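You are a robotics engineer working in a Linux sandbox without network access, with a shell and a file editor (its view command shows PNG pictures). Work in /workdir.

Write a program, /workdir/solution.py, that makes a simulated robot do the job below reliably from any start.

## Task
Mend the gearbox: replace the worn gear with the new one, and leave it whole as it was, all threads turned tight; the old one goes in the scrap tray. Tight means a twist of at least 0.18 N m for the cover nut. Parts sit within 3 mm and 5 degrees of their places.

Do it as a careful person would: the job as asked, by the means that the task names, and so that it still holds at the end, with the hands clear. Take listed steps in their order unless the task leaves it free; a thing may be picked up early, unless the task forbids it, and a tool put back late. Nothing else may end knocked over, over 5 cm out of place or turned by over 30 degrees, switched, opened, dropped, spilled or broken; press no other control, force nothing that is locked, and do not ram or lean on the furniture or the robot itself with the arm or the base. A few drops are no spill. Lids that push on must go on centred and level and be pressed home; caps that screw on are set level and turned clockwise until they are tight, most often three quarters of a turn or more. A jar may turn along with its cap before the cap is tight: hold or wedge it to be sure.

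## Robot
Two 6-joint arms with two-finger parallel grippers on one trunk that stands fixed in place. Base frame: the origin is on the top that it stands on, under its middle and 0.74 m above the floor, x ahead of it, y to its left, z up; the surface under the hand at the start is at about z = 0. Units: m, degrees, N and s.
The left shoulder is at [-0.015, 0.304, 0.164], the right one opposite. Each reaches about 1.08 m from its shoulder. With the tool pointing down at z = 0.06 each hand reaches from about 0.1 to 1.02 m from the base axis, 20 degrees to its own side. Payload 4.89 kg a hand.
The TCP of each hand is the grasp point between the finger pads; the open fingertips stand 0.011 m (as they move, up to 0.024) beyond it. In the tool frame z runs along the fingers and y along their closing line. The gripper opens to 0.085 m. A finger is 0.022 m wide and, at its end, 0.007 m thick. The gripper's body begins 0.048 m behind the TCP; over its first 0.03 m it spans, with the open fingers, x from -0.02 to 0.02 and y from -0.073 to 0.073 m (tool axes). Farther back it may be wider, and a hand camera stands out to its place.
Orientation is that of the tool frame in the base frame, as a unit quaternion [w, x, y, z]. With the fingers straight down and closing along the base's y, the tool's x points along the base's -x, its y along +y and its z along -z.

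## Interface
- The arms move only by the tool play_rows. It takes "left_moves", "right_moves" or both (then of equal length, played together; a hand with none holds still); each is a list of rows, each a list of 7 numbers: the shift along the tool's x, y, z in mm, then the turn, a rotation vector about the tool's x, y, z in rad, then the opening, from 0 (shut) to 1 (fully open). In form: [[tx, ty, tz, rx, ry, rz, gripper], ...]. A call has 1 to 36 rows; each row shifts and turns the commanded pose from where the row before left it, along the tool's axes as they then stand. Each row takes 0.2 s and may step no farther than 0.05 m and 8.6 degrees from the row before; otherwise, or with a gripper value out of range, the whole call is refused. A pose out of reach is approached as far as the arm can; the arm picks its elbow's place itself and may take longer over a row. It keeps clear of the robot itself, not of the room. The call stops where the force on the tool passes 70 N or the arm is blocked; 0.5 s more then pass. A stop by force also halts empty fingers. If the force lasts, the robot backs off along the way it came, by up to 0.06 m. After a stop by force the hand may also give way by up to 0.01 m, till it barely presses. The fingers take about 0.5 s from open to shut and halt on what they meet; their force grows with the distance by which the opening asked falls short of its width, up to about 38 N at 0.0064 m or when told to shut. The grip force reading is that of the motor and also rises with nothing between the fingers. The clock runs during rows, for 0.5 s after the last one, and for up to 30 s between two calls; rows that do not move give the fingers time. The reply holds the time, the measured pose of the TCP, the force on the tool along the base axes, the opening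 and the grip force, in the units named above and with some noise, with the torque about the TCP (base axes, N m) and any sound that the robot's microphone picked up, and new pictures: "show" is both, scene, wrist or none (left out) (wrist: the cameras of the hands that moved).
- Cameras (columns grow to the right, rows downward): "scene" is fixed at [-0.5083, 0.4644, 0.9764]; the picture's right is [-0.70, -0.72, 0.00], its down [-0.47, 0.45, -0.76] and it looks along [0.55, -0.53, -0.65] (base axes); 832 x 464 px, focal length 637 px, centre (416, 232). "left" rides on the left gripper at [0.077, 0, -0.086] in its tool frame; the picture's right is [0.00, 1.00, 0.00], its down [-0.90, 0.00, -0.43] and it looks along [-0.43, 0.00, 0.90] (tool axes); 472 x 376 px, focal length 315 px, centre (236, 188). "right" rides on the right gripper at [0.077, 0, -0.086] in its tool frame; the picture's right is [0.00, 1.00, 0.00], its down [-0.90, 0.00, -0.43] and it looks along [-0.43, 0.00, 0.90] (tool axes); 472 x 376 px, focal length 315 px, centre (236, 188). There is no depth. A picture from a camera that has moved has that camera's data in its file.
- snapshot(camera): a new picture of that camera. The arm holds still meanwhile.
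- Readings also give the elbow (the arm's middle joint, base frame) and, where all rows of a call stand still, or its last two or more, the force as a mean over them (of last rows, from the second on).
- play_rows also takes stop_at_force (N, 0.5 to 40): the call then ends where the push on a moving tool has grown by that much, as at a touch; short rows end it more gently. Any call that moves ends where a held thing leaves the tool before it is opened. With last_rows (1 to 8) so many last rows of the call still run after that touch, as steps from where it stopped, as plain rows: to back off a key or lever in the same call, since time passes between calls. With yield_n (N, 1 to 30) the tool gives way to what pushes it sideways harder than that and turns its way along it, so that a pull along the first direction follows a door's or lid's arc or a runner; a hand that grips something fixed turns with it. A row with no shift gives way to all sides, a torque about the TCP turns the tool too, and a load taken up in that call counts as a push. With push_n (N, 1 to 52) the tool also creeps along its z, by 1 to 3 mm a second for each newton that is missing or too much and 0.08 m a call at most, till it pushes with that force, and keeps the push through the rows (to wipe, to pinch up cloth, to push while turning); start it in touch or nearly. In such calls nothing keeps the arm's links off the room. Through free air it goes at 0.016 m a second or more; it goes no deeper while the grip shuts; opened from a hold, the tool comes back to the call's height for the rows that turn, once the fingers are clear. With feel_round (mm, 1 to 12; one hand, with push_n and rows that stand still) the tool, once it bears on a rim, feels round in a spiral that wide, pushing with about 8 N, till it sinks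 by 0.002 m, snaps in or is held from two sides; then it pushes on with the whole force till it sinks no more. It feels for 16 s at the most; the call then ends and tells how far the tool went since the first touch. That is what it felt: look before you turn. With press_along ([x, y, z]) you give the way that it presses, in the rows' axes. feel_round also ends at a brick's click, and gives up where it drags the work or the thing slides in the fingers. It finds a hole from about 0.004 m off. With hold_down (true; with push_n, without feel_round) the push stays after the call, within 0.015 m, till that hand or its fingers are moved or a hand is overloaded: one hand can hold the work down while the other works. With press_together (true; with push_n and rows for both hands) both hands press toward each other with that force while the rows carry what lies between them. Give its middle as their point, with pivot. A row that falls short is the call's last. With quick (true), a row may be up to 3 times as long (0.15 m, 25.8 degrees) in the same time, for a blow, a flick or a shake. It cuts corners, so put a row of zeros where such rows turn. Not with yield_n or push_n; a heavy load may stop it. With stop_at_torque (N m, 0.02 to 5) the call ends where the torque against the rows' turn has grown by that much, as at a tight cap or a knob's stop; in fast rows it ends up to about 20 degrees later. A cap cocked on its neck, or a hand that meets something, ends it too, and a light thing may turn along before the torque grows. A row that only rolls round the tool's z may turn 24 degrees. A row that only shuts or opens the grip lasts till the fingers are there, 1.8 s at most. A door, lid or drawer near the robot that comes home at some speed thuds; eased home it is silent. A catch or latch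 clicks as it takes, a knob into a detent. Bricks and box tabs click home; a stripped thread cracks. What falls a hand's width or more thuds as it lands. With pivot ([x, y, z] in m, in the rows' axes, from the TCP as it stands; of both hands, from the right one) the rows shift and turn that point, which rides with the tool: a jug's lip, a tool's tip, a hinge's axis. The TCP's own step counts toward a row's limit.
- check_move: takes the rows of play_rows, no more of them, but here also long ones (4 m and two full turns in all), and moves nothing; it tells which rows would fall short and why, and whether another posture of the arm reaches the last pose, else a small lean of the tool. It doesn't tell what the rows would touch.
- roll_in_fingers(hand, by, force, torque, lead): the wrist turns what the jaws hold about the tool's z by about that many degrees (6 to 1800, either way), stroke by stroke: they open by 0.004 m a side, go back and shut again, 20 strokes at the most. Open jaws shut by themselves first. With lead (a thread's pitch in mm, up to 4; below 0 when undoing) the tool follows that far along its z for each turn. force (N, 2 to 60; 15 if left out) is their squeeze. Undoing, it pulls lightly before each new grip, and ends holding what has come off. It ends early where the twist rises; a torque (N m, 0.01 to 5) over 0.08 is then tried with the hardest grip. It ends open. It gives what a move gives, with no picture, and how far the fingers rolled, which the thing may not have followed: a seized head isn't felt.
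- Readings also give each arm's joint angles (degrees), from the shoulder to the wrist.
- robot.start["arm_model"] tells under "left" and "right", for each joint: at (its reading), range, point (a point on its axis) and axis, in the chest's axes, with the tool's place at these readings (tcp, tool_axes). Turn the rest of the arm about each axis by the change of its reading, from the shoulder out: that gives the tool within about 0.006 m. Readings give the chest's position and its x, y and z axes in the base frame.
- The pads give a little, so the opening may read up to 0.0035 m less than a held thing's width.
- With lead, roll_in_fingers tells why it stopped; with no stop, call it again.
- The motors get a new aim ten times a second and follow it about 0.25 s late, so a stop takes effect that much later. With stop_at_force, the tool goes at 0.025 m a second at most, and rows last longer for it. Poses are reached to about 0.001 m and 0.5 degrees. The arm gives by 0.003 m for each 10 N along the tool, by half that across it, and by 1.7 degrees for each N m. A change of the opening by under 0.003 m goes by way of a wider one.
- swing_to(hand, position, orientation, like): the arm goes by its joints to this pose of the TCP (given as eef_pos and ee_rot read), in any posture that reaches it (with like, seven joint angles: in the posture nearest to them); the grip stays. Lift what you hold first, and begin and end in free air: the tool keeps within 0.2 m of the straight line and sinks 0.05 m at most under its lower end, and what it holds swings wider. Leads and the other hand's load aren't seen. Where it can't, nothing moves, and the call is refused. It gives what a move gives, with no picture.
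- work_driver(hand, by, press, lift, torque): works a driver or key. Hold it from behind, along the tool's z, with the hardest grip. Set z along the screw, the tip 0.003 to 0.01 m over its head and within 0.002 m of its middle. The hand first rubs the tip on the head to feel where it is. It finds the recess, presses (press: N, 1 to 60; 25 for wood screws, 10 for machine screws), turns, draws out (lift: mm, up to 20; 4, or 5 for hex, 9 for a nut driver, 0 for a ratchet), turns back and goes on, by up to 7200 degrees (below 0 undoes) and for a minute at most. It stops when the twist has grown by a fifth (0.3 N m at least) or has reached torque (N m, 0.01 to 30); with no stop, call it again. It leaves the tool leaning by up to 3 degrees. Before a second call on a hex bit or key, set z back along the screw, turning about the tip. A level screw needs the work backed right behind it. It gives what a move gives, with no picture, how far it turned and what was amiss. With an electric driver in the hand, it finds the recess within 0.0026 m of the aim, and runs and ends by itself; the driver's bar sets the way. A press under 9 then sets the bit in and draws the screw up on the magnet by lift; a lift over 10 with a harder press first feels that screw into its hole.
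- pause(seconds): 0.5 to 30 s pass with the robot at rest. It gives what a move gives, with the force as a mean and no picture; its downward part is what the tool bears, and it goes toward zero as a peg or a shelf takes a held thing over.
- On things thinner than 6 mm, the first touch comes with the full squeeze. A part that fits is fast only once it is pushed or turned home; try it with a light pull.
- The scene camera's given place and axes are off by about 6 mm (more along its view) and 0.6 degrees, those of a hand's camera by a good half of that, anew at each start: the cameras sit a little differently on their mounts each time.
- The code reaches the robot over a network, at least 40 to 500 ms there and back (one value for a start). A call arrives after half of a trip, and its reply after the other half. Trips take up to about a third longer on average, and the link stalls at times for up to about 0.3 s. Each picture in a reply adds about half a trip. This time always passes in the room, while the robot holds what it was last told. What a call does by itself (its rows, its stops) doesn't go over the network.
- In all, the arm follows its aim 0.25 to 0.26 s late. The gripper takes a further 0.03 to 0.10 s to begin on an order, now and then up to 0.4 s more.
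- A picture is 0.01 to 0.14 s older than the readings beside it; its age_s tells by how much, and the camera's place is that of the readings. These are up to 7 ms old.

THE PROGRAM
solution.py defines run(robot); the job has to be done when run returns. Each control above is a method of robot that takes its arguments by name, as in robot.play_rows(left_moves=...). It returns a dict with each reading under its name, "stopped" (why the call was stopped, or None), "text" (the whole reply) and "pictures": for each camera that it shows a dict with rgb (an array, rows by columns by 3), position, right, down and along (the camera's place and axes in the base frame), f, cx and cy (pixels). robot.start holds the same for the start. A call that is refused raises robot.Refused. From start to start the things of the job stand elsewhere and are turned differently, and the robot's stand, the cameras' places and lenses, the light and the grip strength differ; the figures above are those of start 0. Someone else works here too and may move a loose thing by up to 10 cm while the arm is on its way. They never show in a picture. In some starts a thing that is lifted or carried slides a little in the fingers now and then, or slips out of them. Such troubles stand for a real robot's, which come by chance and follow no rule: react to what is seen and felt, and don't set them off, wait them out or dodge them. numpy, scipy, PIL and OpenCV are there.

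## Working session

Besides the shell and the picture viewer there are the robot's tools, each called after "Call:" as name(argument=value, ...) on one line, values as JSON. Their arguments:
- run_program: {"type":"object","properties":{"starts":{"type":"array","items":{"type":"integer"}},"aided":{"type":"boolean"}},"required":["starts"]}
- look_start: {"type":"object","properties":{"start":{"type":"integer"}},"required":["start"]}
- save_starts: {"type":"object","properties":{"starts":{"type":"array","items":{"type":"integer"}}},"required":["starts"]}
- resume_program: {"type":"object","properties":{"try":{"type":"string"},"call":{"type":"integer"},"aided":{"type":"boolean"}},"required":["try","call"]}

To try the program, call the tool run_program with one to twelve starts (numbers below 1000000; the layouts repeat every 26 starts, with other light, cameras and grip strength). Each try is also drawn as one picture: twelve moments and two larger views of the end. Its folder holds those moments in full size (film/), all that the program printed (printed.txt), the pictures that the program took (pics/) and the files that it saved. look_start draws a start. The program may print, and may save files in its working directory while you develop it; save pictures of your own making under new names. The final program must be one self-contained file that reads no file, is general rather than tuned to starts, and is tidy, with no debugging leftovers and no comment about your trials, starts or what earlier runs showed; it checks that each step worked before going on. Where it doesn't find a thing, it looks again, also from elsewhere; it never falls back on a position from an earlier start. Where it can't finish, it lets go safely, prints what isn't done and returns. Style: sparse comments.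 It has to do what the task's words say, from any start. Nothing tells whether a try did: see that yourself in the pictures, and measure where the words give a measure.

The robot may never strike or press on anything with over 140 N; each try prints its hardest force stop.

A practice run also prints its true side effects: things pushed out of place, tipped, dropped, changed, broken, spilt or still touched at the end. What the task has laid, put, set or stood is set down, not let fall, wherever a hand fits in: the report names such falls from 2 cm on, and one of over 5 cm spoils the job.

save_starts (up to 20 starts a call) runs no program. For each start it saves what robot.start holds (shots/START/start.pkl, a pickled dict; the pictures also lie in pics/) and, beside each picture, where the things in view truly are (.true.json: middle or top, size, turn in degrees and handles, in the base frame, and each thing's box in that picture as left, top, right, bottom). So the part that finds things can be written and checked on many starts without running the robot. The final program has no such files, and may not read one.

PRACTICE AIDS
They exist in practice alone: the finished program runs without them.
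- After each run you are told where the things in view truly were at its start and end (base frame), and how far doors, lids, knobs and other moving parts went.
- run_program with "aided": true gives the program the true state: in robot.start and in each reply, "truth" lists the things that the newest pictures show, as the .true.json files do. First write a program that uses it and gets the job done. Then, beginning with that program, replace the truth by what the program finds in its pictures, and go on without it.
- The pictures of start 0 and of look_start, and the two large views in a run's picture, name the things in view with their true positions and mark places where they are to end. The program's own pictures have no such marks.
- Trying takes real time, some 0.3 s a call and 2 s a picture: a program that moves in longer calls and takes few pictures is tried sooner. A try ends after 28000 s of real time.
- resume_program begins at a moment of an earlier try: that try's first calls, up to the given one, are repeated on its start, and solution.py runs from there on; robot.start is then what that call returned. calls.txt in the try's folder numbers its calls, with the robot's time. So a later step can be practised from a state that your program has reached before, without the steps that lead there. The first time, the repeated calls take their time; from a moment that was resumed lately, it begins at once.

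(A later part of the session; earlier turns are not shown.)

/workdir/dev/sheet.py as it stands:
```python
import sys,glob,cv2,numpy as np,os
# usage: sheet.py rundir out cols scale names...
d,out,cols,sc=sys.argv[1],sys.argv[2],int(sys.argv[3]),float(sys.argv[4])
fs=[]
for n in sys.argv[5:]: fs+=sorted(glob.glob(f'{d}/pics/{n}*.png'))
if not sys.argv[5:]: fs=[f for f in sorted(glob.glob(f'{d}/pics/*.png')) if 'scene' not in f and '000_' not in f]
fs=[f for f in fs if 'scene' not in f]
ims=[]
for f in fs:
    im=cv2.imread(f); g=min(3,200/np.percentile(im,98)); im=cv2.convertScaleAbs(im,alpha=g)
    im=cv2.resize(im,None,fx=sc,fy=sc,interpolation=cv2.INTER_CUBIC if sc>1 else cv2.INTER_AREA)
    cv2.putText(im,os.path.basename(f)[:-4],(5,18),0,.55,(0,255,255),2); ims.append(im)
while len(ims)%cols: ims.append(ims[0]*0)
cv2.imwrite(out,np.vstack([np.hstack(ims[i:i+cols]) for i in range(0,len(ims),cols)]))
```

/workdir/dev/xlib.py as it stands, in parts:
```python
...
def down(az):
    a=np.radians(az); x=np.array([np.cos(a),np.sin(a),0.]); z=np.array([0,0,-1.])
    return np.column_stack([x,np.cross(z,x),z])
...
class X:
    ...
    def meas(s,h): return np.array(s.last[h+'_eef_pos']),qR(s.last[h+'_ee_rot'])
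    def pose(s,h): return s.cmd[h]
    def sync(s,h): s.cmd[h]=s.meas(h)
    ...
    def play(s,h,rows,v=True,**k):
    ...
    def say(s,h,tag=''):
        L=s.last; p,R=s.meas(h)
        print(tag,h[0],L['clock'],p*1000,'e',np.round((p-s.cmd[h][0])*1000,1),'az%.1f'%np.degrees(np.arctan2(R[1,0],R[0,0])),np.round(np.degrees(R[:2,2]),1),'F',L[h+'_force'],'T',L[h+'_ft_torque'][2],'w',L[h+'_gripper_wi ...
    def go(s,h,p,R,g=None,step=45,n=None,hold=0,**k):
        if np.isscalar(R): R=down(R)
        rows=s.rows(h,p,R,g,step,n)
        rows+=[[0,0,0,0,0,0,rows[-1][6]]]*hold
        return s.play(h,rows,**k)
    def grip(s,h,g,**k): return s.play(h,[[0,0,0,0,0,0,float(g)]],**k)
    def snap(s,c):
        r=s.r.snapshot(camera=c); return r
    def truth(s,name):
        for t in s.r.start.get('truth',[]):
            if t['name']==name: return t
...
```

View /workdir/runs/005_start20/film.png

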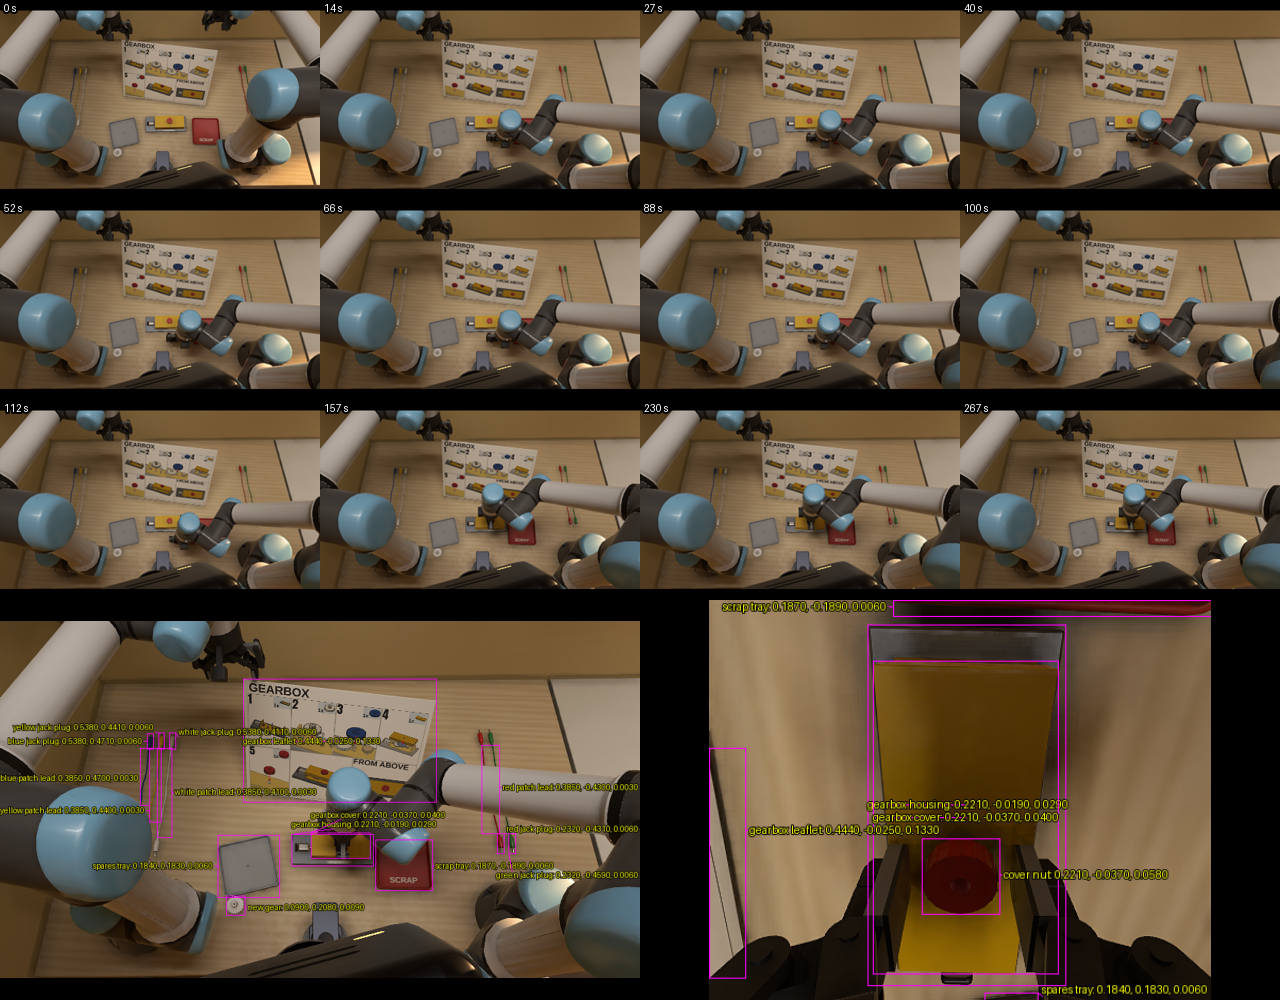

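```bash
cd /workdir; python3 dev/sheet.py runs/005_start20 dev/a.png 4 1; ls -la --time-style=full-iso runs/005_start20 runs/005_start20/pics | head -30; tail -12 runs/005_start20/calls.txt
```

```text
runs/005_start20:
total 1188
drwxr-xr-x 4 agent agent    4096 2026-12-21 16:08:37.541671224 +0000 .
drwxr-xr-x 5 agent agent    4096 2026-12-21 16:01:46.889692641 +0000 ..
-rw-r--r-- 1 agent agent    1647 1970-01-01 00:00:00.000000000 +0000 calls.txt
drwxr-xr-x 2 agent agent    4096 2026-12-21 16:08:37.489671227 +0000 film
-rw-r--r-- 1 agent agent 1176159 1970-01-01 00:00:00.000000000 +0000 film.png
drwxr-xr-x 2 agent agent    4096 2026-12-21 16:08:16.406127108 +0000 pics
-rw-r--r-- 1 agent agent    9805 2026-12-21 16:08:14.377672432 +0000 printed.txt
-rw-r--r-- 1 agent agent    3860 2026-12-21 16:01:46.896643966 +0000 solution.py

runs/005_start20/pics:
total 2268
drwxr-xr-x 2 agent agent   4096 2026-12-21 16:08:16.406127108 +0000 .
drwxr-xr-x 4 agent agent   4096 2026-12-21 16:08:37.541671224 +0000 ..
-rw-r--r-- 1 agent agent    193 1970-01-01 00:00:00.000000000 +0000 000_left.json
-rw-r--r-- 1 agent agent 221534 1970-01-01 00:00:00.000000000 +0000 000_left.png
-rw-r--r-- 1 agent agent    198 1970-01-01 00:00:00.000000000 +0000 000_right.json
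-rw-r--r-- 1 agent agent 187063 1970-01-01 00:00:00.000000000 +0000 000_right.png
-rw-r--r-- 1 agent agent    196 1970-01-01 00:00:00.000000000 +0000 000_scene.json
-rw-r--r-- 1 agent agent 505018 1970-01-01 00:00:00.000000000 +0000 000_scene.png
-rw-r--r-- 1 agent agent    197 1970-01-01 00:00:00.000000000 +0000 088_right.json
-rw-r--r-- 1 agent agent 192807 1970-01-01 00:00:00.000000000 +0000 088_right.png
-rw-r--r-- 1 agent agent    198 1970-01-01 00:00:00.000000000 +0000 090_right.json
-rw-r--r-- 1 agent agent 188961 1970-01-01 00:00:00.000000000 +0000 090_right.png
-rw-r--r-- 1 agent agent    200 1970-01-01 00:00:00.000000000 +0000 091_right.json
-rw-r--r-- 1 agent agent 186626 1970-01-01 00:00:00.000000000 +0000 091_right.png
-rw-r--r-- 1 agent agent    201 1970-01-01 00:00:00.000000000 +0000 094_right.json
-rw-r--r-- 1 agent agent 188736 1970-01-01 00:00:00.000000000 +0000 094_right.png
-rw-r--r-- 1 agent agent    200 1970-01-01 00:00:00.000000000 +0000 097_right.json
70 114.8 s play_rows
71 118.0 s play_rows
72 119.5 s play_rows
73 121.1 s play_rows
74 156.7 s roll_in_fingers
75 157.1 s snapshot
76 193.8 s roll_in_fingers
77 194.3 s snapshot
78 230.0 s roll_in_fingers
79 230.5 s snapshot
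80 266.1 s roll_in_fingers
81 266.7 s snapshot
```

View /workdir/dev/a.png

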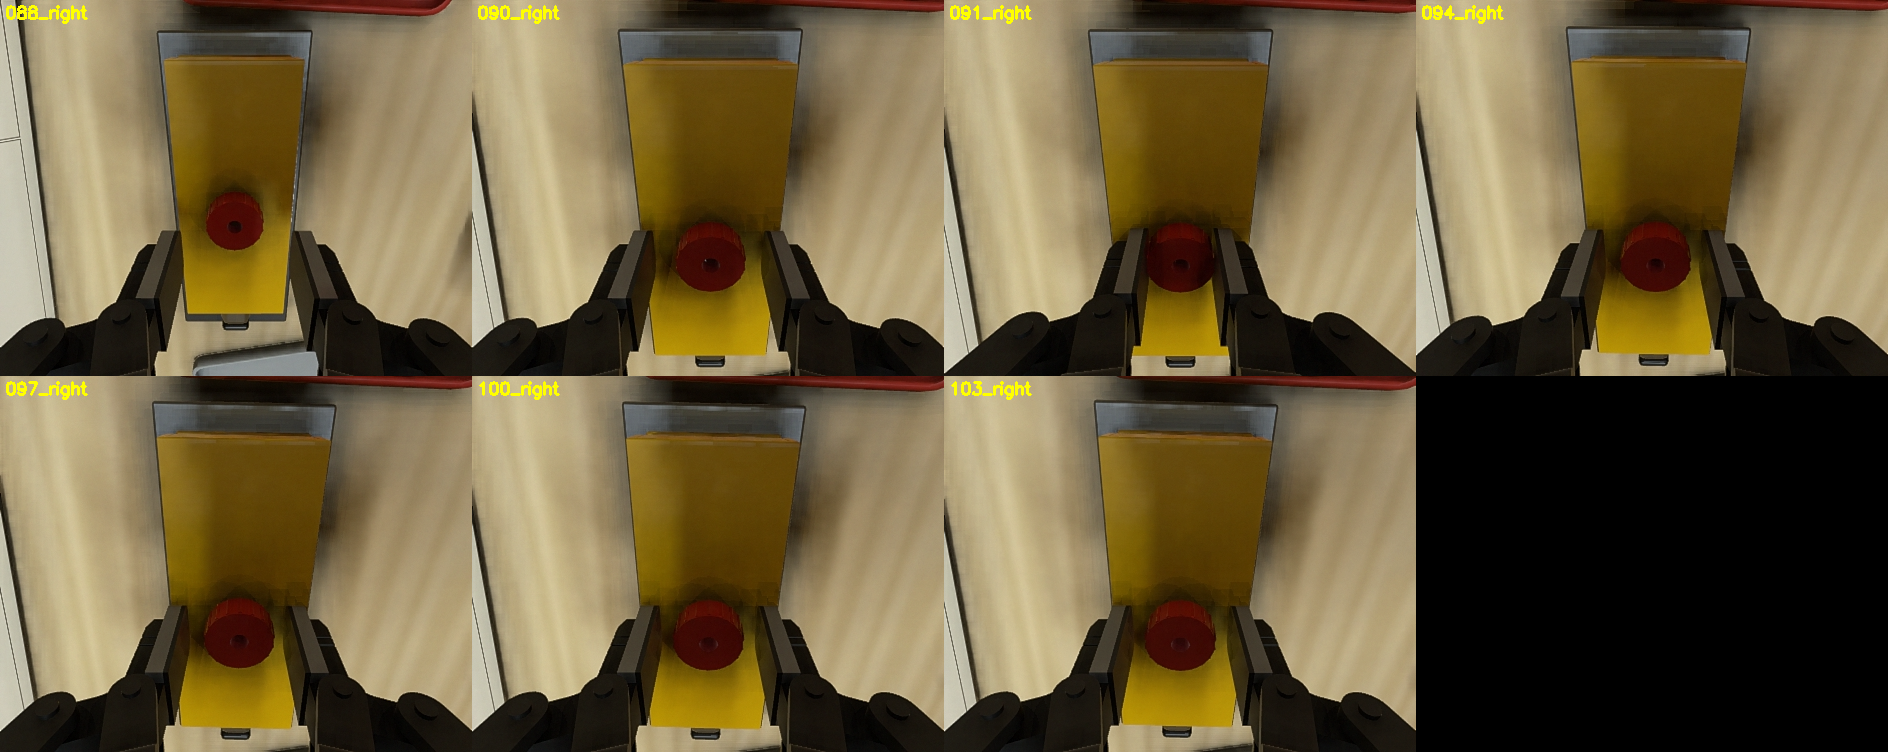

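```bash
cd /workdir; sed -i "s/L\['stopped'\] or '',s.extra())/s.extra()[:110])/" dev/xlib.py
cat > dev/e3.py <<'E'
def run(robot):
    x=X(robot); h='right'
    nut=np.array(x.truth('cover nut')['centre']); yaw=x.truth('cover nut')['yaw']
    p,R=x.pose(h)
    x.go(h,[p[0],p[1],.36],R)
    x.go(h,[.24,-.15,.36],180,g=.5)
    x.go(h,[nut[0],nut[1],.1],150)
    x.go(h,[nut[0],nut[1],.074],150)
    x.grip(h,0.1)
    Z=lambda g,n=1:[[0,0,0,0,0,0,g]]*n
    x.play(h,Z(.1,4)); print(x.last['text'])
    turn=lambda deg,n,g,lead=0:[[0,0,lead*deg/n/360,0,0,float(np.radians(deg/n)),g]]*n
    for i in range(6):
        x.play(h,turn(-5,1,.1,1)+Z(.1,3))
    x.play(h,turn(-210,9,.1,1))
    tot=240
    for i in range(16):
        x.play(h,Z(.45)+turn(240,10,.45)+Z(.2)+turn(-240,10,.2,1)); tot+=240
        if tot>1300:
            x.play(h,[[0,0,-2.5,0,0,0,.2]]+Z(.2,4)); print('   pull at',tot)
            if x.last[h+'_force'][2]>-1.2: break
            x.play(h,[[0,0,2.5,0,0,0,.2]])
    x.snap(h)
    p,R=x.pose(h)
    x.go(h,p+[0,0,.03],R,show='both',hold=3); print(x.last['truth'])
E
cat dev/xlib.py dev/e3.py > solution.py
```

```text
(no output)
```

Call:
run_program(starts=[20], aided=true)

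```text
start 20: the program ran to its end; ended at 103 s after 33 calls; force stops 0; side effects: gear nut is still touched; picture: runs/006_start20/film.png
truly, at the start (base frame, m): gearbox housing middle [0.224, -0.017, 0.029], turned -90.0 degrees; new gear middle [0.09, 0.208, 0.009], turned 118.0 degrees; gearbox cover middle [0.224, -0.035, 0.04], turned -90.0 degrees; cover nut middle [0.224, -0.035, 0.054], turned -90.0 degrees; scrap tray top [0.187, -0.21, 0.004], turned -92.0 degrees; gearbox leaflet middle [0.444, -0.025, 0.133], turned -99.0 degrees; red jack plug middle [0.538, -0.431, 0.006], turned -90.0 degrees; green jack plug middle [0.538, -0.459, 0.006], turned -90.0 degrees; white jack plug middle [0.538, 0.411, 0.006], turned -90.0 degrees; yellow jack plug middle [0.538, 0.441, 0.006], turned -90.0 degrees; red patch lead middle [0.385, -0.43, 0.003]; white patch lead middle [0.385, 0.41, 0.003]; blue jack plug middle [0.538, 0.471, 0.006], turned -90.0 degrees; green patch lead middle [0.385, -0.46, 0.003]; yellow patch lead middle [0.385, 0.44, 0.003]; blue patch lead middle [0.385, 0.47, 0.003]
truly, at the end (base frame, m): gearbox housing middle [0.223, -0.018, 0.029], turned -90.0 degrees; new gear middle [0.09, 0.208, 0.009], turned 118.0 degrees; gearbox cover middle [0.223, -0.036, 0.04], turned -90.0 degrees; cover nut middle [0.225, -0.035, 0.094], turned 142.0 degrees; scrap tray top [0.187, -0.21, 0.004], turned -92.0 degrees; scrap tray middle [0.187, -0.21, 0.006], turned -92.0 degrees; gearbox leaflet middle [0.444, -0.025, 0.133], turned -99.0 degrees; spares tray middle [0.184, 0.183, 0.006], turned -77.0 degrees; white jack plug middle [0.538, 0.411, 0.006], turned -90.0 degrees; yellow jack plug middle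 [0.538, 0.441, 0.006], turned -90.0 degrees; white patch lead middle [0.385, 0.41, 0.003]; blue jack plug middle [0.538, 0.471, 0.006], turned -90.0 degrees; yellow patch lead middle [0.385, 0.44, 0.003]; red jack plug middle [0.232, -0.431, 0.006], turned -90.0 degrees; blue patch lead middle [0.385, 0.47, 0.003]; green jack plug middle [0.232, -0.459, 0.006], turned -90.0 degrees
pull at 2400
 r 102.1 [224.3 -35.  117.5] e [0.3 0.  4.3] az29.8 [ 0.1 -0.1] F [0.0, 0.4, 0.2] T 0.0 w 0.0236 32.8 
[{'name': 'gearbox housing', 'centre': [0.223, -0.018, 0.029], 'size': [0.196, 0.076, 0.057], 'yaw': -90.0, 'tilt': 0, 'foot_top_z': [0.0, 0.057]}, {'name': 'new gear', 'centre': [0.09, 0.208, 0.009], 'size': [0.04, 0.04, 0.018], 'yaw': 118.0, 'tilt': 0, 'foot_top_z': [0.0, 0.018]}, {'name': 'gearbox cover', 'centre': [0.223, -0.036, 0.04], 'size': [0.138, 0.056, 0.015], 'yaw': -90.0, 'tilt': 0, 'foot_top_z': [0.032, 0.047]}, {'name': 'cover nut', 'centre': [0.225, -0.035, 0.094], 'size': [0.026, 0.026, 0.014], 'yaw': 142.0, 'tilt': 0, 'foot_top_z': [0.087, 0.101]}, {'name': 'scrap tray', 'top': [0.187, -0.21, 0.004], 'size': [0.122, 0.122], 'yaw': -92.0}, {'name': 'scrap tray', 'centre': [0.187, -0.21, 0.006], 'size': [0.13, 0.13, 0.012], 'yaw': -92.0, 'tilt': 0, 'foot_top_z': [0.0, 0.012]}, {'name': 'gearbox leaflet', 'centre': [0.444, -0.025, 0.133], 'size': [0.42, 0.193, 0.265], 'yaw': -99.0, 'tilt': 0, 'foot_top_z': [0.0, 0.265]}, {'name': 'spares tray', 'centre': [0.184, 0.183, 0.006], 'size': [0.13, 0.13, 0.012], 'yaw': -77.0, 'tilt': 0, 'foot_top_z': [0.0, 0.012]}, {'name': 'white jack plug', 'centre': [0.538, 0.411, 0.006], 'size': [0.012, 0.012, 0.05], 'yaw': -90.0, 'tilt': 90, 'foot_top_z': [-0.001, 0.013]}, {'name': 'yellow jack plug', 'centre': [0.538, 0.441, 0.006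], 'size': [0.012, 0.012, 0.05], 'yaw': -90.0, 'tilt': 90, 'foot_top_z': [-0.001, 0.013]}, {'name': 'white patch lead', 'centre': [0.385, 0.41, 0.003], 'corners': [[0.255, 0.411, 0.006], [0.255, 0.411, 0.006], [0.515, 0.411, 0.006], [0.515, 0.411, 0.006]], 'top_z': 0.006}, {'name': 'blue jack plug', 'centre': [0.538, 0.471, 0.006], 'size': [0.012, 0.012, 0.05], 'yaw': -90.0, 'tilt': 90, 'foot_top_z': [-0.001, 0.013]}, {'name': 'yellow patch lead', 'centre': [0.385, 0.44, 0.003], 'corners': [[0.255, 0.441, 0.006], [0.255, 0.441, 0.006], [0.515, 0.441, 0.006], [0.515, 0.441, 0.006]], 'top_z': 0.006}, {'name': 'red jack plug', 'centre': [0.232, -0.431, 0.006], 'size': [0.012, 0.012, 0.05], 'yaw': -90.0, 'tilt': 90, 'foot_top_z': [-0.001, 0.013]}, {'name': 'blue patch lead', 'centre': [0.385, 0.47, 0.003], 'corners': [[0.255, 0.471, 0.006], [0.255, 0.471, 0.006], [0.515, 0.471, 0.006], [0.515, 0.471, 0.006]], 'top_z': 0.006}, {'name': 'green jack plug', 'centre': [0.232, -0.459, 0.006], 'size': [0.012, 0.012, 0.05], 'yaw': -90.0, 'tilt': 90, 'foot_top_z': [-0.001, 0.013]}]
```

```bash
cd /workdir; cut -c1-160 runs/006_start20/printed.txt | grep -v '^left\|^chest'
```

```text
 r 1.4 [ 585.1 -252.1  360.4] e [-0.5 -1.   0.4] az180.0 [0.1 0. ] F [-1.1, -0.2, 1.3] T 0.02 w 0.0849 0.1 
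 r 4.4 [ 239.7 -149.2  359.1] e [-0.3  0.8 -0.9] az179.9 [ 0.1 -0.1] F [0.6, 0.1, 0.6] T -0.01 w 0.0428 0.0 
 r 6.8 [224.8 -36.  100.2] e [ 0.8 -1.   0.2] az150.3 [-0.3 -0.3] F [0.1, 0.5, 0.1] T 0.0 w 0.0428 0.0 
 r 8.0 [226.  -35.3  74.3] e [ 2.  -0.3  0.3] az149.7 [-0.3 -0.1] F [0.1, -0.1, 0.3] T 0.0 w 0.0428 0.0 
 r 9.5 [225.5 -35.7  74.2] e [ 1.5 -0.7  0.2] az149.7 [-0.1 -0.1] F [-1.4, -1.4, 0.5] T -0.03 w 0.0246 33.5 
 r 11.3 [225.5 -35.7  74.2] e [ 1.5 -0.7  0.2] az149.9 [-0.1 -0.1] F [-1.7, -1.6, 0.0] T 0.02 w 0.0246 33.9 
clock: 11.3
right_eef_pos: [0.2255, -0.0357, 0.0742]
right_ee_rot: [-0.001, 0.26, 0.966, -0.001]
right_force: [-1.7, -1.6, 0.0]
right_mean force: [-1.27, -1.71, 0.3]
right_ft_torque: [-0.01, -0.03, 0.02]
right_gripper_width: 0.0246
right_gripper_force: 33.9
right_joint angles: [47.9, 2.0, 0.0, 132.1, 134.0, 89.9, 78.1]
right_elbow: [0.0646, -0.4061, 0.5887]
right joints allow a turn about the tool's z of: [90.0, -250.0]
 r 13.1 [225.5 -35.6  74.3] e [ 1.5 -0.6  0.3] az155.0 [-0.1  0. ] F [-0.8, -1.0, 1.0] T -0.03 w 0.0246 33.3 
 r 14.9 [225.6 -35.5  74.2] e [ 1.6 -0.5  0.2] az160.1 [ 0.1 -0.2] F [3.5, -2.9, -0.3] T -0.04 w 0.0246 33.4 
 r 16.8 [224.6 -35.2  74.2] e [ 0.6 -0.2  0.2] az164.9 [ 0.3 -0.2] F [1.3, -3.1, 0.8] T 0.06 w 0.0239 34.0 
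 r 18.7 [224.5 -35.2  74.2] e [ 0.5 -0.2  0.1] az169.9 [ 0.1 -0.1] F [0.5, -0.4, 0.6] T 0.03 w 0.0239 34.1 
 r 20.5 [224.5 -35.1  74.2] e [ 0.5 -0.1  0.1] az175.1 [ 0.1 -0.1] F [0.1, 0.1, -0.1] T 0.01 w 0.0239 33.7 
 r 22.4 [224.5 -35.1  74.2] e [ 0.5 -0.1  0.1] az179.7 [ 0.3 -0.2] F [2.6, 0.3, 0.6] T 0.03 w 0.0239 33.5 
 r 25.3 [224.1 -35.4  74.6] e [ 0.1 -0.4 -0.1] az30.1 [-0.   0.1] F [-0.3, 1.4, -2.8] T 0.02 w 0.0239 33.8 
 r 31.5 [224.1 -35.3  76.2] e [ 0.1 -0.3  0.9] az30.1 [-0.1 -0.1] F [0.0, -0.4, 0.3] T 0.04 w 0.0253 33.0 
 r 37.8 [224.1 -35.4  76.6] e [ 0.1 -0.4  0.6] az30.1 [-0.2 -0.1] F [0.5, 1.0, -1.5] T 0.03 w 0.0253 33.4 
 r 44.1 [223.9 -35.8  78.7] e [-0.1 -0.8  2. ] az29.9 [0.2 0.1] F [-0.7, -0.7, -0.1] T 0.01 w 0.024 32.7 
 r 51.1 [223.7 -36.   79. ] e [-0.3 -1.   1.7] az29.9 [-0.1  0.1] F [-0.3, -0.5, -0.5] T 0.06 w 0.0253 33.0 
 r 57.4 [224.3 -35.4  81. ] e [ 0.3 -0.4  3. ] az30.0 [0.1 0. ] F [0.1, -4.1, -1.1] T -0.01 w 0.0253 33.3 
 r 59.6 [224.3 -35.4  81.1] e [ 0.3 -0.4  0.6] az30.1 [-0.1  0.1] F [1.7, -2.2, -6.6] T 0.03 w 0.0253 33.3 
   pull at 1440
 r 61.0 [224.3 -35.4  81. ] e [ 0.3 -0.4  3. ] az30.1 [-0.1  0.1] F [-0.1, -4.2, -0.5] T -0.01 w 0.0253 33.5 
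 r 68.1 [224.  -35.4  82.5] e [ 0.  -0.4  3.8] az30.0 [0.2 0.1] F [-0.9, -0.8, 2.8] T 0.05 w 0.0237 32.7 
 r 70.2 [223.9 -35.4  82.5] e [-0.1 -0.4  1.3] az29.9 [0.2 0.1] F [3.4, 0.5, -2.7] T 0.03 w 0.0237 32.7 
   pull at 1680
 r 71.3 [223.9 -35.3  82.5] e [-0.1 -0.3  3.8] az29.9 [0.2 0.1] F [4.1, -0.6, 3.1] T 0.01 w 0.0237 32.4 
 r 77.6 [223.6 -35.7  82.2] e [-0.4 -0.7  2.9] az30.1 [-0.1  0.1] F [-3.3, -4.6, 1.5] T 0.06 w 0.0253 33.0 
 r 79.7 [224.8 -35.3  82.2] e [ 0.8 -0.3  0.4] az29.9 [-0.3  0.1] F [-0.1, -2.9, -8.8] T 0.02 w 0.0253 33.5 
   pull at 1920
 r 80.9 [224.8 -35.4  82.1] e [ 0.8 -0.4  2.8] az29.8 [-0.1  0.1] F [-0.3, -1.1, -3.8] T 0.03 w 0.0253 32.9 
 r 87.6 [224.8 -35.3  83.1] e [ 0.8 -0.3  3.1] az30.0 [ 0.3 -0.1] F [3.4, 0.0, -2.2] T -0.03 w 0.0253 33.4 
 r 89.7 [223.3 -36.   83.3] e [-0.7 -1.   0.8] az29.9 [0. 0.] F [-2.2, -0.1, -9.2] T 0.02 w 0.0253 32.9 
   pull at 2160
 r 91.0 [223.4 -36.   83.3] e [-0.6 -1.   3.3] az29.9 [ 0.1 -0.1] F [-1.2, -0.8, -0.1] T 0.02 w 0.0253 33.0 
 r 97.4 [223.  -35.9  83.8] e [-1.  -0.9  3.1] az29.9 [-0.2 -0.4] F [-5.7, -3.0, 0.4] T 0.01 w 0.0236 33.3 
 r 99.5 [223.6 -35.9  86. ] e [-0.4 -0.9  2.8] az29.9 [-0.2 -0.4] F [-3.1, -2.6, -0.6] T -0.02 w 0.0236 33.0 
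   pull at 2400
 r 102.1 [224.3 -35.  117.5] e [0.3 0.  4.3] az29.8 [ 0.1 -0.1] F [0.0, 0.4, 0.2] T 0.0 w 0.0236 32.8 
[{'name': 'gearbox housing', 'centre': [0.223, -0.018, 0.029], 'size': [0.196, 0.076, 0.057], 'yaw': -90.0, 'tilt': 0, 'foot_top_z': [0.0, 0.057]}, {'name': 'ne
```

```bash
cd /workdir; cat >> dev/xlib.py <<'E'
    def tr(s,*names):
        for t in s.last.get('truth',[]):
            if not any(k in t['name'] for k in('lead','plug','leaflet','tray')): print('    ',t['name'],t.get('centre'),t.get('size'),t.get('yaw'),t.get('tilt'),t.get('foot_top_z'))
    def to(s,h,p,R,**k):
        s.sync(h); s.go(h,p,R,**k)
Z=lambda g,n=1:[[0,0,0,0,0,0,float(g)]]*n
turn=lambda deg,n,g,lead=0:[[0,0,lead*deg/n/360,0,0,float(np.radians(deg/n)),float(g)]]*n
E
cat > dev/e4.py <<'E'
def run(robot):
    x=X(robot); h='right'; x.g[h]=.2
    x.to(h,[.14,-.08,.1],360)
    x.to(h,[.14,-.08,.036],360,show='wrist')
    x.to(h,[.14,-.08,.02],360,step=1.5,stop_at_force=4)
    x.grip(h,.5)
    x.to(h,[.14,-.08,.1],360,show='wrist');x.tr()
    c=np.array([.223,-.036,0])
    x.to(h,c+[0,0,.1],270,g=.85,show='wrist')
    x.to(h,c+[0,0,.055],270,show='wrist')
    x.grip(h,.6,show='wrist')
    p,R=x.meas(h)
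    for dz in (.004,.012,.03):
        x.go(h,p+[0,0,dz],R,hold=3)
    x.go(h,p+[0,0,.05],R,hold=3,show='wrist'); x.tr()
    x.to(h,[.32,-.32,.1],270,show='wrist')
    x.to(h,[.32,-.32,.03],270)
    x.to(h,[.32,-.32,.015],270,step=1.5,stop_at_force=4)
    x.grip(h,.85)
    x.to(h,[.32,-.32,.1],270,show='wrist',g=1);x.tr()
    x.to(h,c+[0,0,.1],270,show='both');x.tr()
    x.to(h,c+[0,.05,.06],270,show='wrist');x.tr()
    x.to(h,c+[0,0,.07],360,show='wrist')
    x.to(h,c+[-.065,0,.05],360,show='wrist')
    x.to(h,c+[0,0,.09],270)
    x.to(h,c+[0,0,.07],180,show='wrist')
    def look(az,el,d):
        R=down(az)@Rot.from_rotvec([0,-np.radians(el),0]).as_matrix()
        cam=R@np.array([.077,0,-.086]); al=R@np.array([-.43,0,.9])
        return c+[0,0.01,.02]-al*d-cam,R
    p,R=look(180,25,.15); print(p); p[2]=max(p[2],.075)
    x.to(h,p,R,show='wrist')
    x.to(h,c+[0,0,.12],180)
    x.to(h,c+[0,0,.1],90,show='wrist')
    x.to(h,c+[0,0,.1],180)
    x.to(h,c+[0,0,.1],270)
E
cat dev/xlib.py dev/e4.py > solution.py
```

```text
(no output)
```

Call:
resume_program(try="006_start20", call=33, aided=true)

```text
start 20: the program ran to its end; ended at 164 s after 28 calls; force stops 0; side effects: none; picture: runs/007_start20/film.png
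truly, at the start (base frame, m): gearbox housing middle [0.224, -0.017, 0.029], turned -90.0 degrees; new gear middle [0.09, 0.208, 0.009], turned 118.0 degrees; gearbox cover middle [0.224, -0.035, 0.04], turned -90.0 degrees; cover nut middle [0.224, -0.035, 0.054], turned -90.0 degrees; scrap tray top [0.187, -0.21, 0.004], turned -92.0 degrees; gearbox leaflet middle [0.444, -0.025, 0.133], turned -99.0 degrees; red jack plug middle [0.538, -0.431, 0.006], turned -90.0 degrees; green jack plug middle [0.538, -0.459, 0.006], turned -90.0 degrees; white jack plug middle [0.538, 0.411, 0.006], turned -90.0 degrees; yellow jack plug middle [0.538, 0.441, 0.006], turned -90.0 degrees; red patch lead middle [0.385, -0.43, 0.003]; white patch lead middle [0.385, 0.41, 0.003]; blue jack plug middle [0.538, 0.471, 0.006], turned -90.0 degrees; green patch lead middle [0.385, -0.46, 0.003]; yellow patch lead middle [0.385, 0.44, 0.003]; blue patch lead middle [0.385, 0.47, 0.003]
truly, at the end (base frame, m): gearbox housing middle [0.223, -0.018, 0.029], turned -90.0 degrees; new gear middle [0.09, 0.208, 0.009], turned 118.0 degrees; idler gear middle [0.223, -0.036, 0.035], turned -90.0 degrees; gearbox cover middle [0.321, -0.321, 0.008], turned -90.0 degrees; cover nut middle [0.141, -0.08, 0.007], turned 113.0 degrees; worn gear middle [0.223, -0.01, 0.028], turned -90.0 degrees; scrap tray top [0.187, -0.21, 0.004], turned -92.0 degrees; scrap tray middle [0.187, -0.21, 0.006], turned -92.0 degrees; gearbox leaflet middle [0.444, -0.025, 0.133], turned -99.0 degrees; spares tray middle [0.184, 0.183, 0.006], turned -77.0 degrees; white jack plug middle [0.538, 0.411, 0.006], turned -90.0 degrees; yellow jack plug middle [0.538, 0.441, 0.006], turned -90.0 degrees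; white patch lead middle [0.385, 0.41, 0.003]; blue jack plug middle [0.538, 0.471, 0.006], turned -90.0 degrees; yellow patch lead middle [0.385, 0.44, 0.003]; red jack plug middle [0.232, -0.431, 0.006], turned -90.0 degrees
ng [0.223, -0.018, 0.029] [0.196, 0.076, 0.057] -90.0 0 [0.0, 0.057]
     new gear [0.09, 0.208, 0.009] [0.04, 0.04, 0.018] 118.0 0 [0.0, 0.018]
     gearbox cover [0.321, -0.321, 0.008] [0.138, 0.056, 0.015] -90.0 0 [0.0, 0.015]
     cover nut [0.141, -0.08, 0.007] [0.026, 0.026, 0.014] 113.0 0 [0.0, 0.014]
 r 135.3 [223.4 -34.9 102.9] e [0.4 1.1 2.9] az-90.0 [ 0.2 -0.4] F [0.4, 1.1, 0.5] T -0.02 w 0.0856 0.1 
     gearbox housing [0.223, -0.018, 0.029] [0.196, 0.076, 0.057] -90.0 0 [0.0, 0.057]
     new gear [0.09, 0.208, 0.009] [0.04, 0.04, 0.018] 118.0 0 [0.0, 0.018]
     idler gear [0.223, -0.036, 0.035] [0.04, 0.04, 0.014] -90.0 0 [0.028, 0.042]
     gearbox cover [0.321, -0.321, 0.008] [0.138, 0.056, 0.015] -90.0 0 [0.0, 0.015]
     cover nut [0.141, -0.08, 0.007] [0.026, 0.026, 0.014] 113.0 0 [0.0, 0.014]
     worn gear [0.223, -0.01, 0.028] [0.04, 0.04, 0.018] -90.0 0 [0.019, 0.037]
 r 137.3 [221.8  13.3  59.3] e [-1.2 -0.7 -0.7] az-90.0 [-0.4  0.2] F [0.5, 0.3, 0.5] T 0.01 w 0.0856 0.0 
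     gearbox housing [0.223, -0.018, 0.029] [0.196, 0.076, 0.057] -90.0 0 [0.0, 0.057]
     new gear [0.09, 0.208, 0.009] [0.04, 0.04, 0.018] 118.0 0 [0.0, 0.018]
     idler gear [0.223, -0.036, 0.035] [0.04, 0.04, 0.014] -90.0 0 [0.028, 0.042]
     gearbox cover [0.321, -0.321, 0.008] [0.138, 0.056, 0.015] -90.0 0 [0.0, 0.015]
     cover nut [0.141, -0.08, 0.007] [0.026, 0.026, 0.014] 113.0 0 [0.0, 0.014]
     worn gear [0.223, -0.01, 0.028] [0.04, 0.04, 0.018] -90.0 0 [0.019, 0.037]
 r 140.8 [224.2 -35.7  68.8] e [ 1.2  0.3 -1.2] az-0.2 [0.2 0.6] F [0.0, 1.1, 0.9] T 0.01 w 0.0856 0.2 
 r 142.5 [156.5 -36.5  50.8] e [-1.5 -0.5  0.8] az0.1 [ 0.  -0.3] F [0.4, 0.9, 0.4] T -0.01 w 0.0856 0.0 
 r 145.9 [225.9 -36.   89.2] e [ 2.9  0.  -0.8] az-90.0 [-0.3  0. ] F [0.5, 0.9, -0.9] T -0.01 w 0.0856 0.1 
 r 149.2 [222.4 -36.2  71. ] e [-0.6 -0.2  1. ] az180.0 [ 0.  -0.3] F [-0.3, 1.1, 0.3] T 0.05 w 0.0856 0.1 
[ 0.2136 -0.026   0.0697]
 r 151.4 [213.3 -26.2  75.7] e [-0.3 -0.2  0.7] az179.9 [24.5  0.3] F [0.0, -1.1, -0.5] T -0.02 w 0.0856 0.1 
 r 153.6 [223.4 -34.7 119.5] e [ 0.4  1.3 -0.5] az-179.8 [-0.2 -0.1] F [0.2, -0.2, 0.7] T 0.03 w 0.0856 0.0 
 r 156.9 [223.6 -37.3  99. ] e [ 0.6 -1.3 -1. ] az89.8 [-0.1  0.1] F [0.0, -0.4, 0.0] T 0.01 w 0.0856 0.0 
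 r 160.4 [222.7 -35.2 101. ] e [-0.3  0.8  1. ] az-180.0 [-0.1  0.1] F [0.3, -0.1, -0.6] T -0.01 w 0.0856 0.1 
 r 163.7 [222.7 -36.6  99. ] e [-0.3 -0.6 -1. ] az-90.2 [ 0.1 -0.1] F [0.4, 0.3, -0.2] T 0.01 w 0.0856 0.1
```

```bash
cd /workdir; d=$(ls -d runs/* | tail -1); echo $d; cut -c1-160 $d/printed.txt;  python3 dev/sheet.py $d dev/a.png 4 1
```

```text
runs/007_start20
 r 101.8 [139.7 -78.4  98.8] e [-0.3  1.6 -1.2] az0.1 [-0.1 -0.2] F [-0.3, -0.2, -0.5] T 0.0 w 0.0237 33.2 
 r 103.3 [139.3 -80.2  35.3] e [-0.7 -0.2 -0.7] az0.1 [0.3 0.2] F [0.7, 0.7, 0.3] T -0.01 w 0.0237 32.7 
 r 105.8 [140.1 -80.1  30.5] e [0. 0. 0.] az-0.3 [0.3 0.1] F [0.8, 0.9, -0.3] T -0.02 w 0.0237 32.6 stopped in row 6 (right hand): the force on the tool changed
 r 107.2 [140.1 -80.1  30.5] e [0. 0. 0.] az-0.5 [0.5 0.1] F [-0.7, 0.1, -0.2] T 0.01 w 0.0425 0.1 
 r 108.7 [139.1 -80.9  99.8] e [-0.9 -0.9 -0.2] az0.1 [-0.1  0.2] F [0.3, 0.3, 0.2] T 0.01 w 0.0425 0.1 
     gearbox housing [0.223, -0.018, 0.029] [0.196, 0.076, 0.057] -90.0 0 [0.0, 0.057]
     new gear [0.09, 0.208, 0.009] [0.04, 0.04, 0.018] 118.0 0 [0.0, 0.018]
     gearbox cover [0.223, -0.036, 0.04] [0.138, 0.056, 0.015] -90.0 0 [0.032, 0.047]
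     cover nut [0.141, -0.08, 0.007] [0.026, 0.026, 0.014] 113.0 0 [0.0, 0.014]
 r 112.2 [224.6 -35.8  98.8] e [ 1.6  0.2 -1.2] az-90.0 [-0.5 -0.2] F [0.7, -0.1, -1.0] T 0.03 w 0.0729 0.0 
 r 113.6 [222.1 -34.4  56.5] e [-0.9  1.6  1.5] az-89.8 [ 0.  -0.3] F [0.5, 1.2, -1.8] T 0.0 w 0.0729 0.0 
 r 115.4 [222.7 -35.1  57.1] e [-0.3  0.9  2.1] az-89.8 [ 0.3 -0.2] F [3.2, 0.3, -0.3] T 0.01 w 0.056 20.0 
 r 117.4 [222.7 -34.5  61.5] e [0.  0.6 0.4] az-89.8 [ 0.5 -0.3] F [4.1, -0.2, -1.3] T 0.0 w 0.056 20.3 
 r 119.4 [222.  -34.7  69.7] e [-0.7  0.4  0.6] az-89.8 [ 0.4 -0.2] F [1.0, -0.6, 0.1] T 0.02 w 0.056 19.9 
 r 121.2 [222.2 -35.5  86.9] e [-0.5 -0.4 -0.2] az-89.8 [ 0.4 -0.2] F [-0.2, 0.4, 0.2] T 0.01 w 0.056 20.2 
 r 123.1 [222.  -35.6 107.5] e [-0.7 -0.5  0.4] az-89.8 [ 0.4 -0.2] F [-0.1, -0.3, -0.4] T -0.01 w 0.056 20.0 
     gearbox housing [0.223, -0.018, 0.029] [0.196, 0.076, 0.057] -90.0 0 [0.0, 0.057]
     new gear [0.09, 0.208, 0.009] [0.04, 0.04, 0.018] 118.0 0 [0.0, 0.018]
     gearbox cover [0.222, -0.036, 0.09] [0.138, 0.056, 0.015] -90.0 0 [0.082, 0.098]
     cover nut [0.141, -0.08, 0.007] [0.026, 0.026, 0.014] 113.0 0 [0.0, 0.014]
 r 125.8 [ 320.4 -319.8  100.6] e [0.4 0.2 0.6] az-89.8 [ 0.4 -0.2] F [-0.9, 0.2, 0.4] T 0.0 w 0.056 20.1 
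 r 127.4 [ 321.2 -319.8   30.8] e [1.2 0.2 0.8] az-89.8 [-0.1  0.2] F [-0.4, 0.1, 0.3] T 0.03 w 0.056 19.7 
 r 129.7 [ 320.9 -320.    25.1] e [0. 0. 0.] az-89.9 [ 0. -0.] F [0.5, 0.0, 0.3] T -0.01 w 0.056 19.8 stopped in row 7 (right hand): the force on the tool chang
 r 131.1 [ 320.9 -320.    25.2] e [0.  0.  0.1] az-90.0 [-0.3  0. ] F [0.5, 0.3, -0.5] T -0.04 w 0.072 0.1 
 r 132.6 [ 318.3 -319.6   99.9] e [-1.7  0.4 -0.1] az-90.0 [ 0.2 -0.1] F [0.3, 0.0, 0.2] T -0.07 w 0.0856 0.0 
     gearbox housing [0.223, -0.018, 0.029] [0.196, 0.076, 0.057] -90.0 0 [0.0, 0.057]
     new gear [0.09, 0.208, 0.009] [0.04, 0.04, 0.018] 118.0 0 [0.0, 0.018]
     gearbox cover [0.321, -0.321, 0.008] [0.138, 0.056, 0.015] -90.0 0 [0.0, 0.015]
     cover nut [0.141, -0.08, 0.007] [0.026, 0.026, 0.014] 113.0 0 [0.0, 0.014]
 r 135.3 [223.4 -34.9 102.9] e [0.4 1.1 2.9] az-90.0 [ 0.2 -0.4] F [0.4, 1.1, 0.5] T -0.02 w 0.0856 0.1 
     gearbox housing [0.223, -0.018, 0.029] [0.196, 0.076, 0.057] -90.0 0 [0.0, 0.057]
     new gear [0.09, 0.208, 0.009] [0.04, 0.04, 0.018] 118.0 0 [0.0, 0.018]
     idler gear [0.223, -0.036, 0.035] [0.04, 0.04, 0.014] -90.0 0 [0.028, 0.042]
     gearbox cover [0.321, -0.321, 0.008] [0.138, 0.056, 0.015] -90.0 0 [0.0, 0.015]
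     cover nut [0.141, -0.08, 0.007] [0.026, 0.026, 0.014] 113.0 0 [0.0, 0.014]
     worn gear [0.223, -0.01, 0.028] [0.04, 0.04, 0.018] -90.0 0 [0.019, 0.037]
 r 137.3 [221.8  13.3  59.3] e [-1.2 -0.7 -0.7] az-90.0 [-0.4  0.2] F [0.5, 0.3, 0.5] T 0.01 w 0.0856 0.0 
     gearbox housing [0.223, -0.018, 0.029] [0.196, 0.076, 0.057] -90.0 0 [0.0, 0.057]
     new gear [0.09, 0.208, 0.009] [0.04, 0.04, 0.018] 118.0 0 [0.0, 0.018]
     idler gear [0.223, -0.036, 0.035] [0.04, 0.04, 0.014] -90.0 0 [0.028, 0.042]
     gearbox cover [0.321, -0.321, 0.008] [0.138, 0.056, 0.015] -90.0 0 [0.0, 0.015]
     cover nut [0.141, -0.08, 0.007] [0.026, 0.026, 0.014] 113.0 0 [0.0, 0.014]
     worn gear [0.223, -0.01, 0.028] [0.04, 0.04, 0.018] -90.0 0 [0.019, 0.037]
 r 140.8 [224.2 -35.7  68.8] e [ 1.2  0.3 -1.2] az-0.2 [0.2 0.6] F [0.0, 1.1, 0.9] T 0.01 w 0.0856 0.2 
 r 142.5 [156.5 -36.5  50.8] e [-1.5 -0.5  0.8] az0.1 [ 0.  -0.3] F [0.4, 0.9, 0.4] T -0.01 w 0.0856 0.0 
 r 145.9 [225.9 -36.   89.2] e [ 2.9  0.  -0.8] az-90.0 [-0.3  0. ] F [0.5, 0.9, -0.9] T -0.01 w 0.0856 0.1 
 r 149.2 [222.4 -36.2  71. ] e [-0.6 -0.2  1. ] az180.0 [ 0.  -0.3] F [-0.3, 1.1, 0.3] T 0.05 w 0.0856 0.1 
[ 0.2136 -0.026   0.0697]
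 r 151.4 [213.3 -26.2  75.7] e [-0.3 -0.2  0.7] az179.9 [24.5  0.3] F [0.0, -1.1, -0.5] T -0.02 w 0.0856 0.1 
 r 153.6 [223.4 -34.7 119.5] e [ 0.4  1.3 -0.5] az-179.8 [-0.2 -0.1] F [0.2, -0.2, 0.7] T 0.03 w 0.0856 0.0 
 r 156.9 [223.6 -37.3  99. ] e [ 0.6 -1.3 -1. ] az89.8 [-0.1  0.1] F [0.0, -0.4, 0.0] T 0.01 w 0.0856 0.0 
 r 160.4 [222.7 -35.2 101. ] e [-0.3  0.8  1. ] az-180.0 [-0.1  0.1] F [0.3, -0.1, -0.6] T -0.01 w 0.0856 0.1 
 r 163.7 [222.7 -36.6  99. ] e [-0.3 -0.6 -1. ] az-90.2 [ 0.1 -0.1] F [0.4, 0.3, -0.2] T 0.01 w 0.0856 0.1 
```

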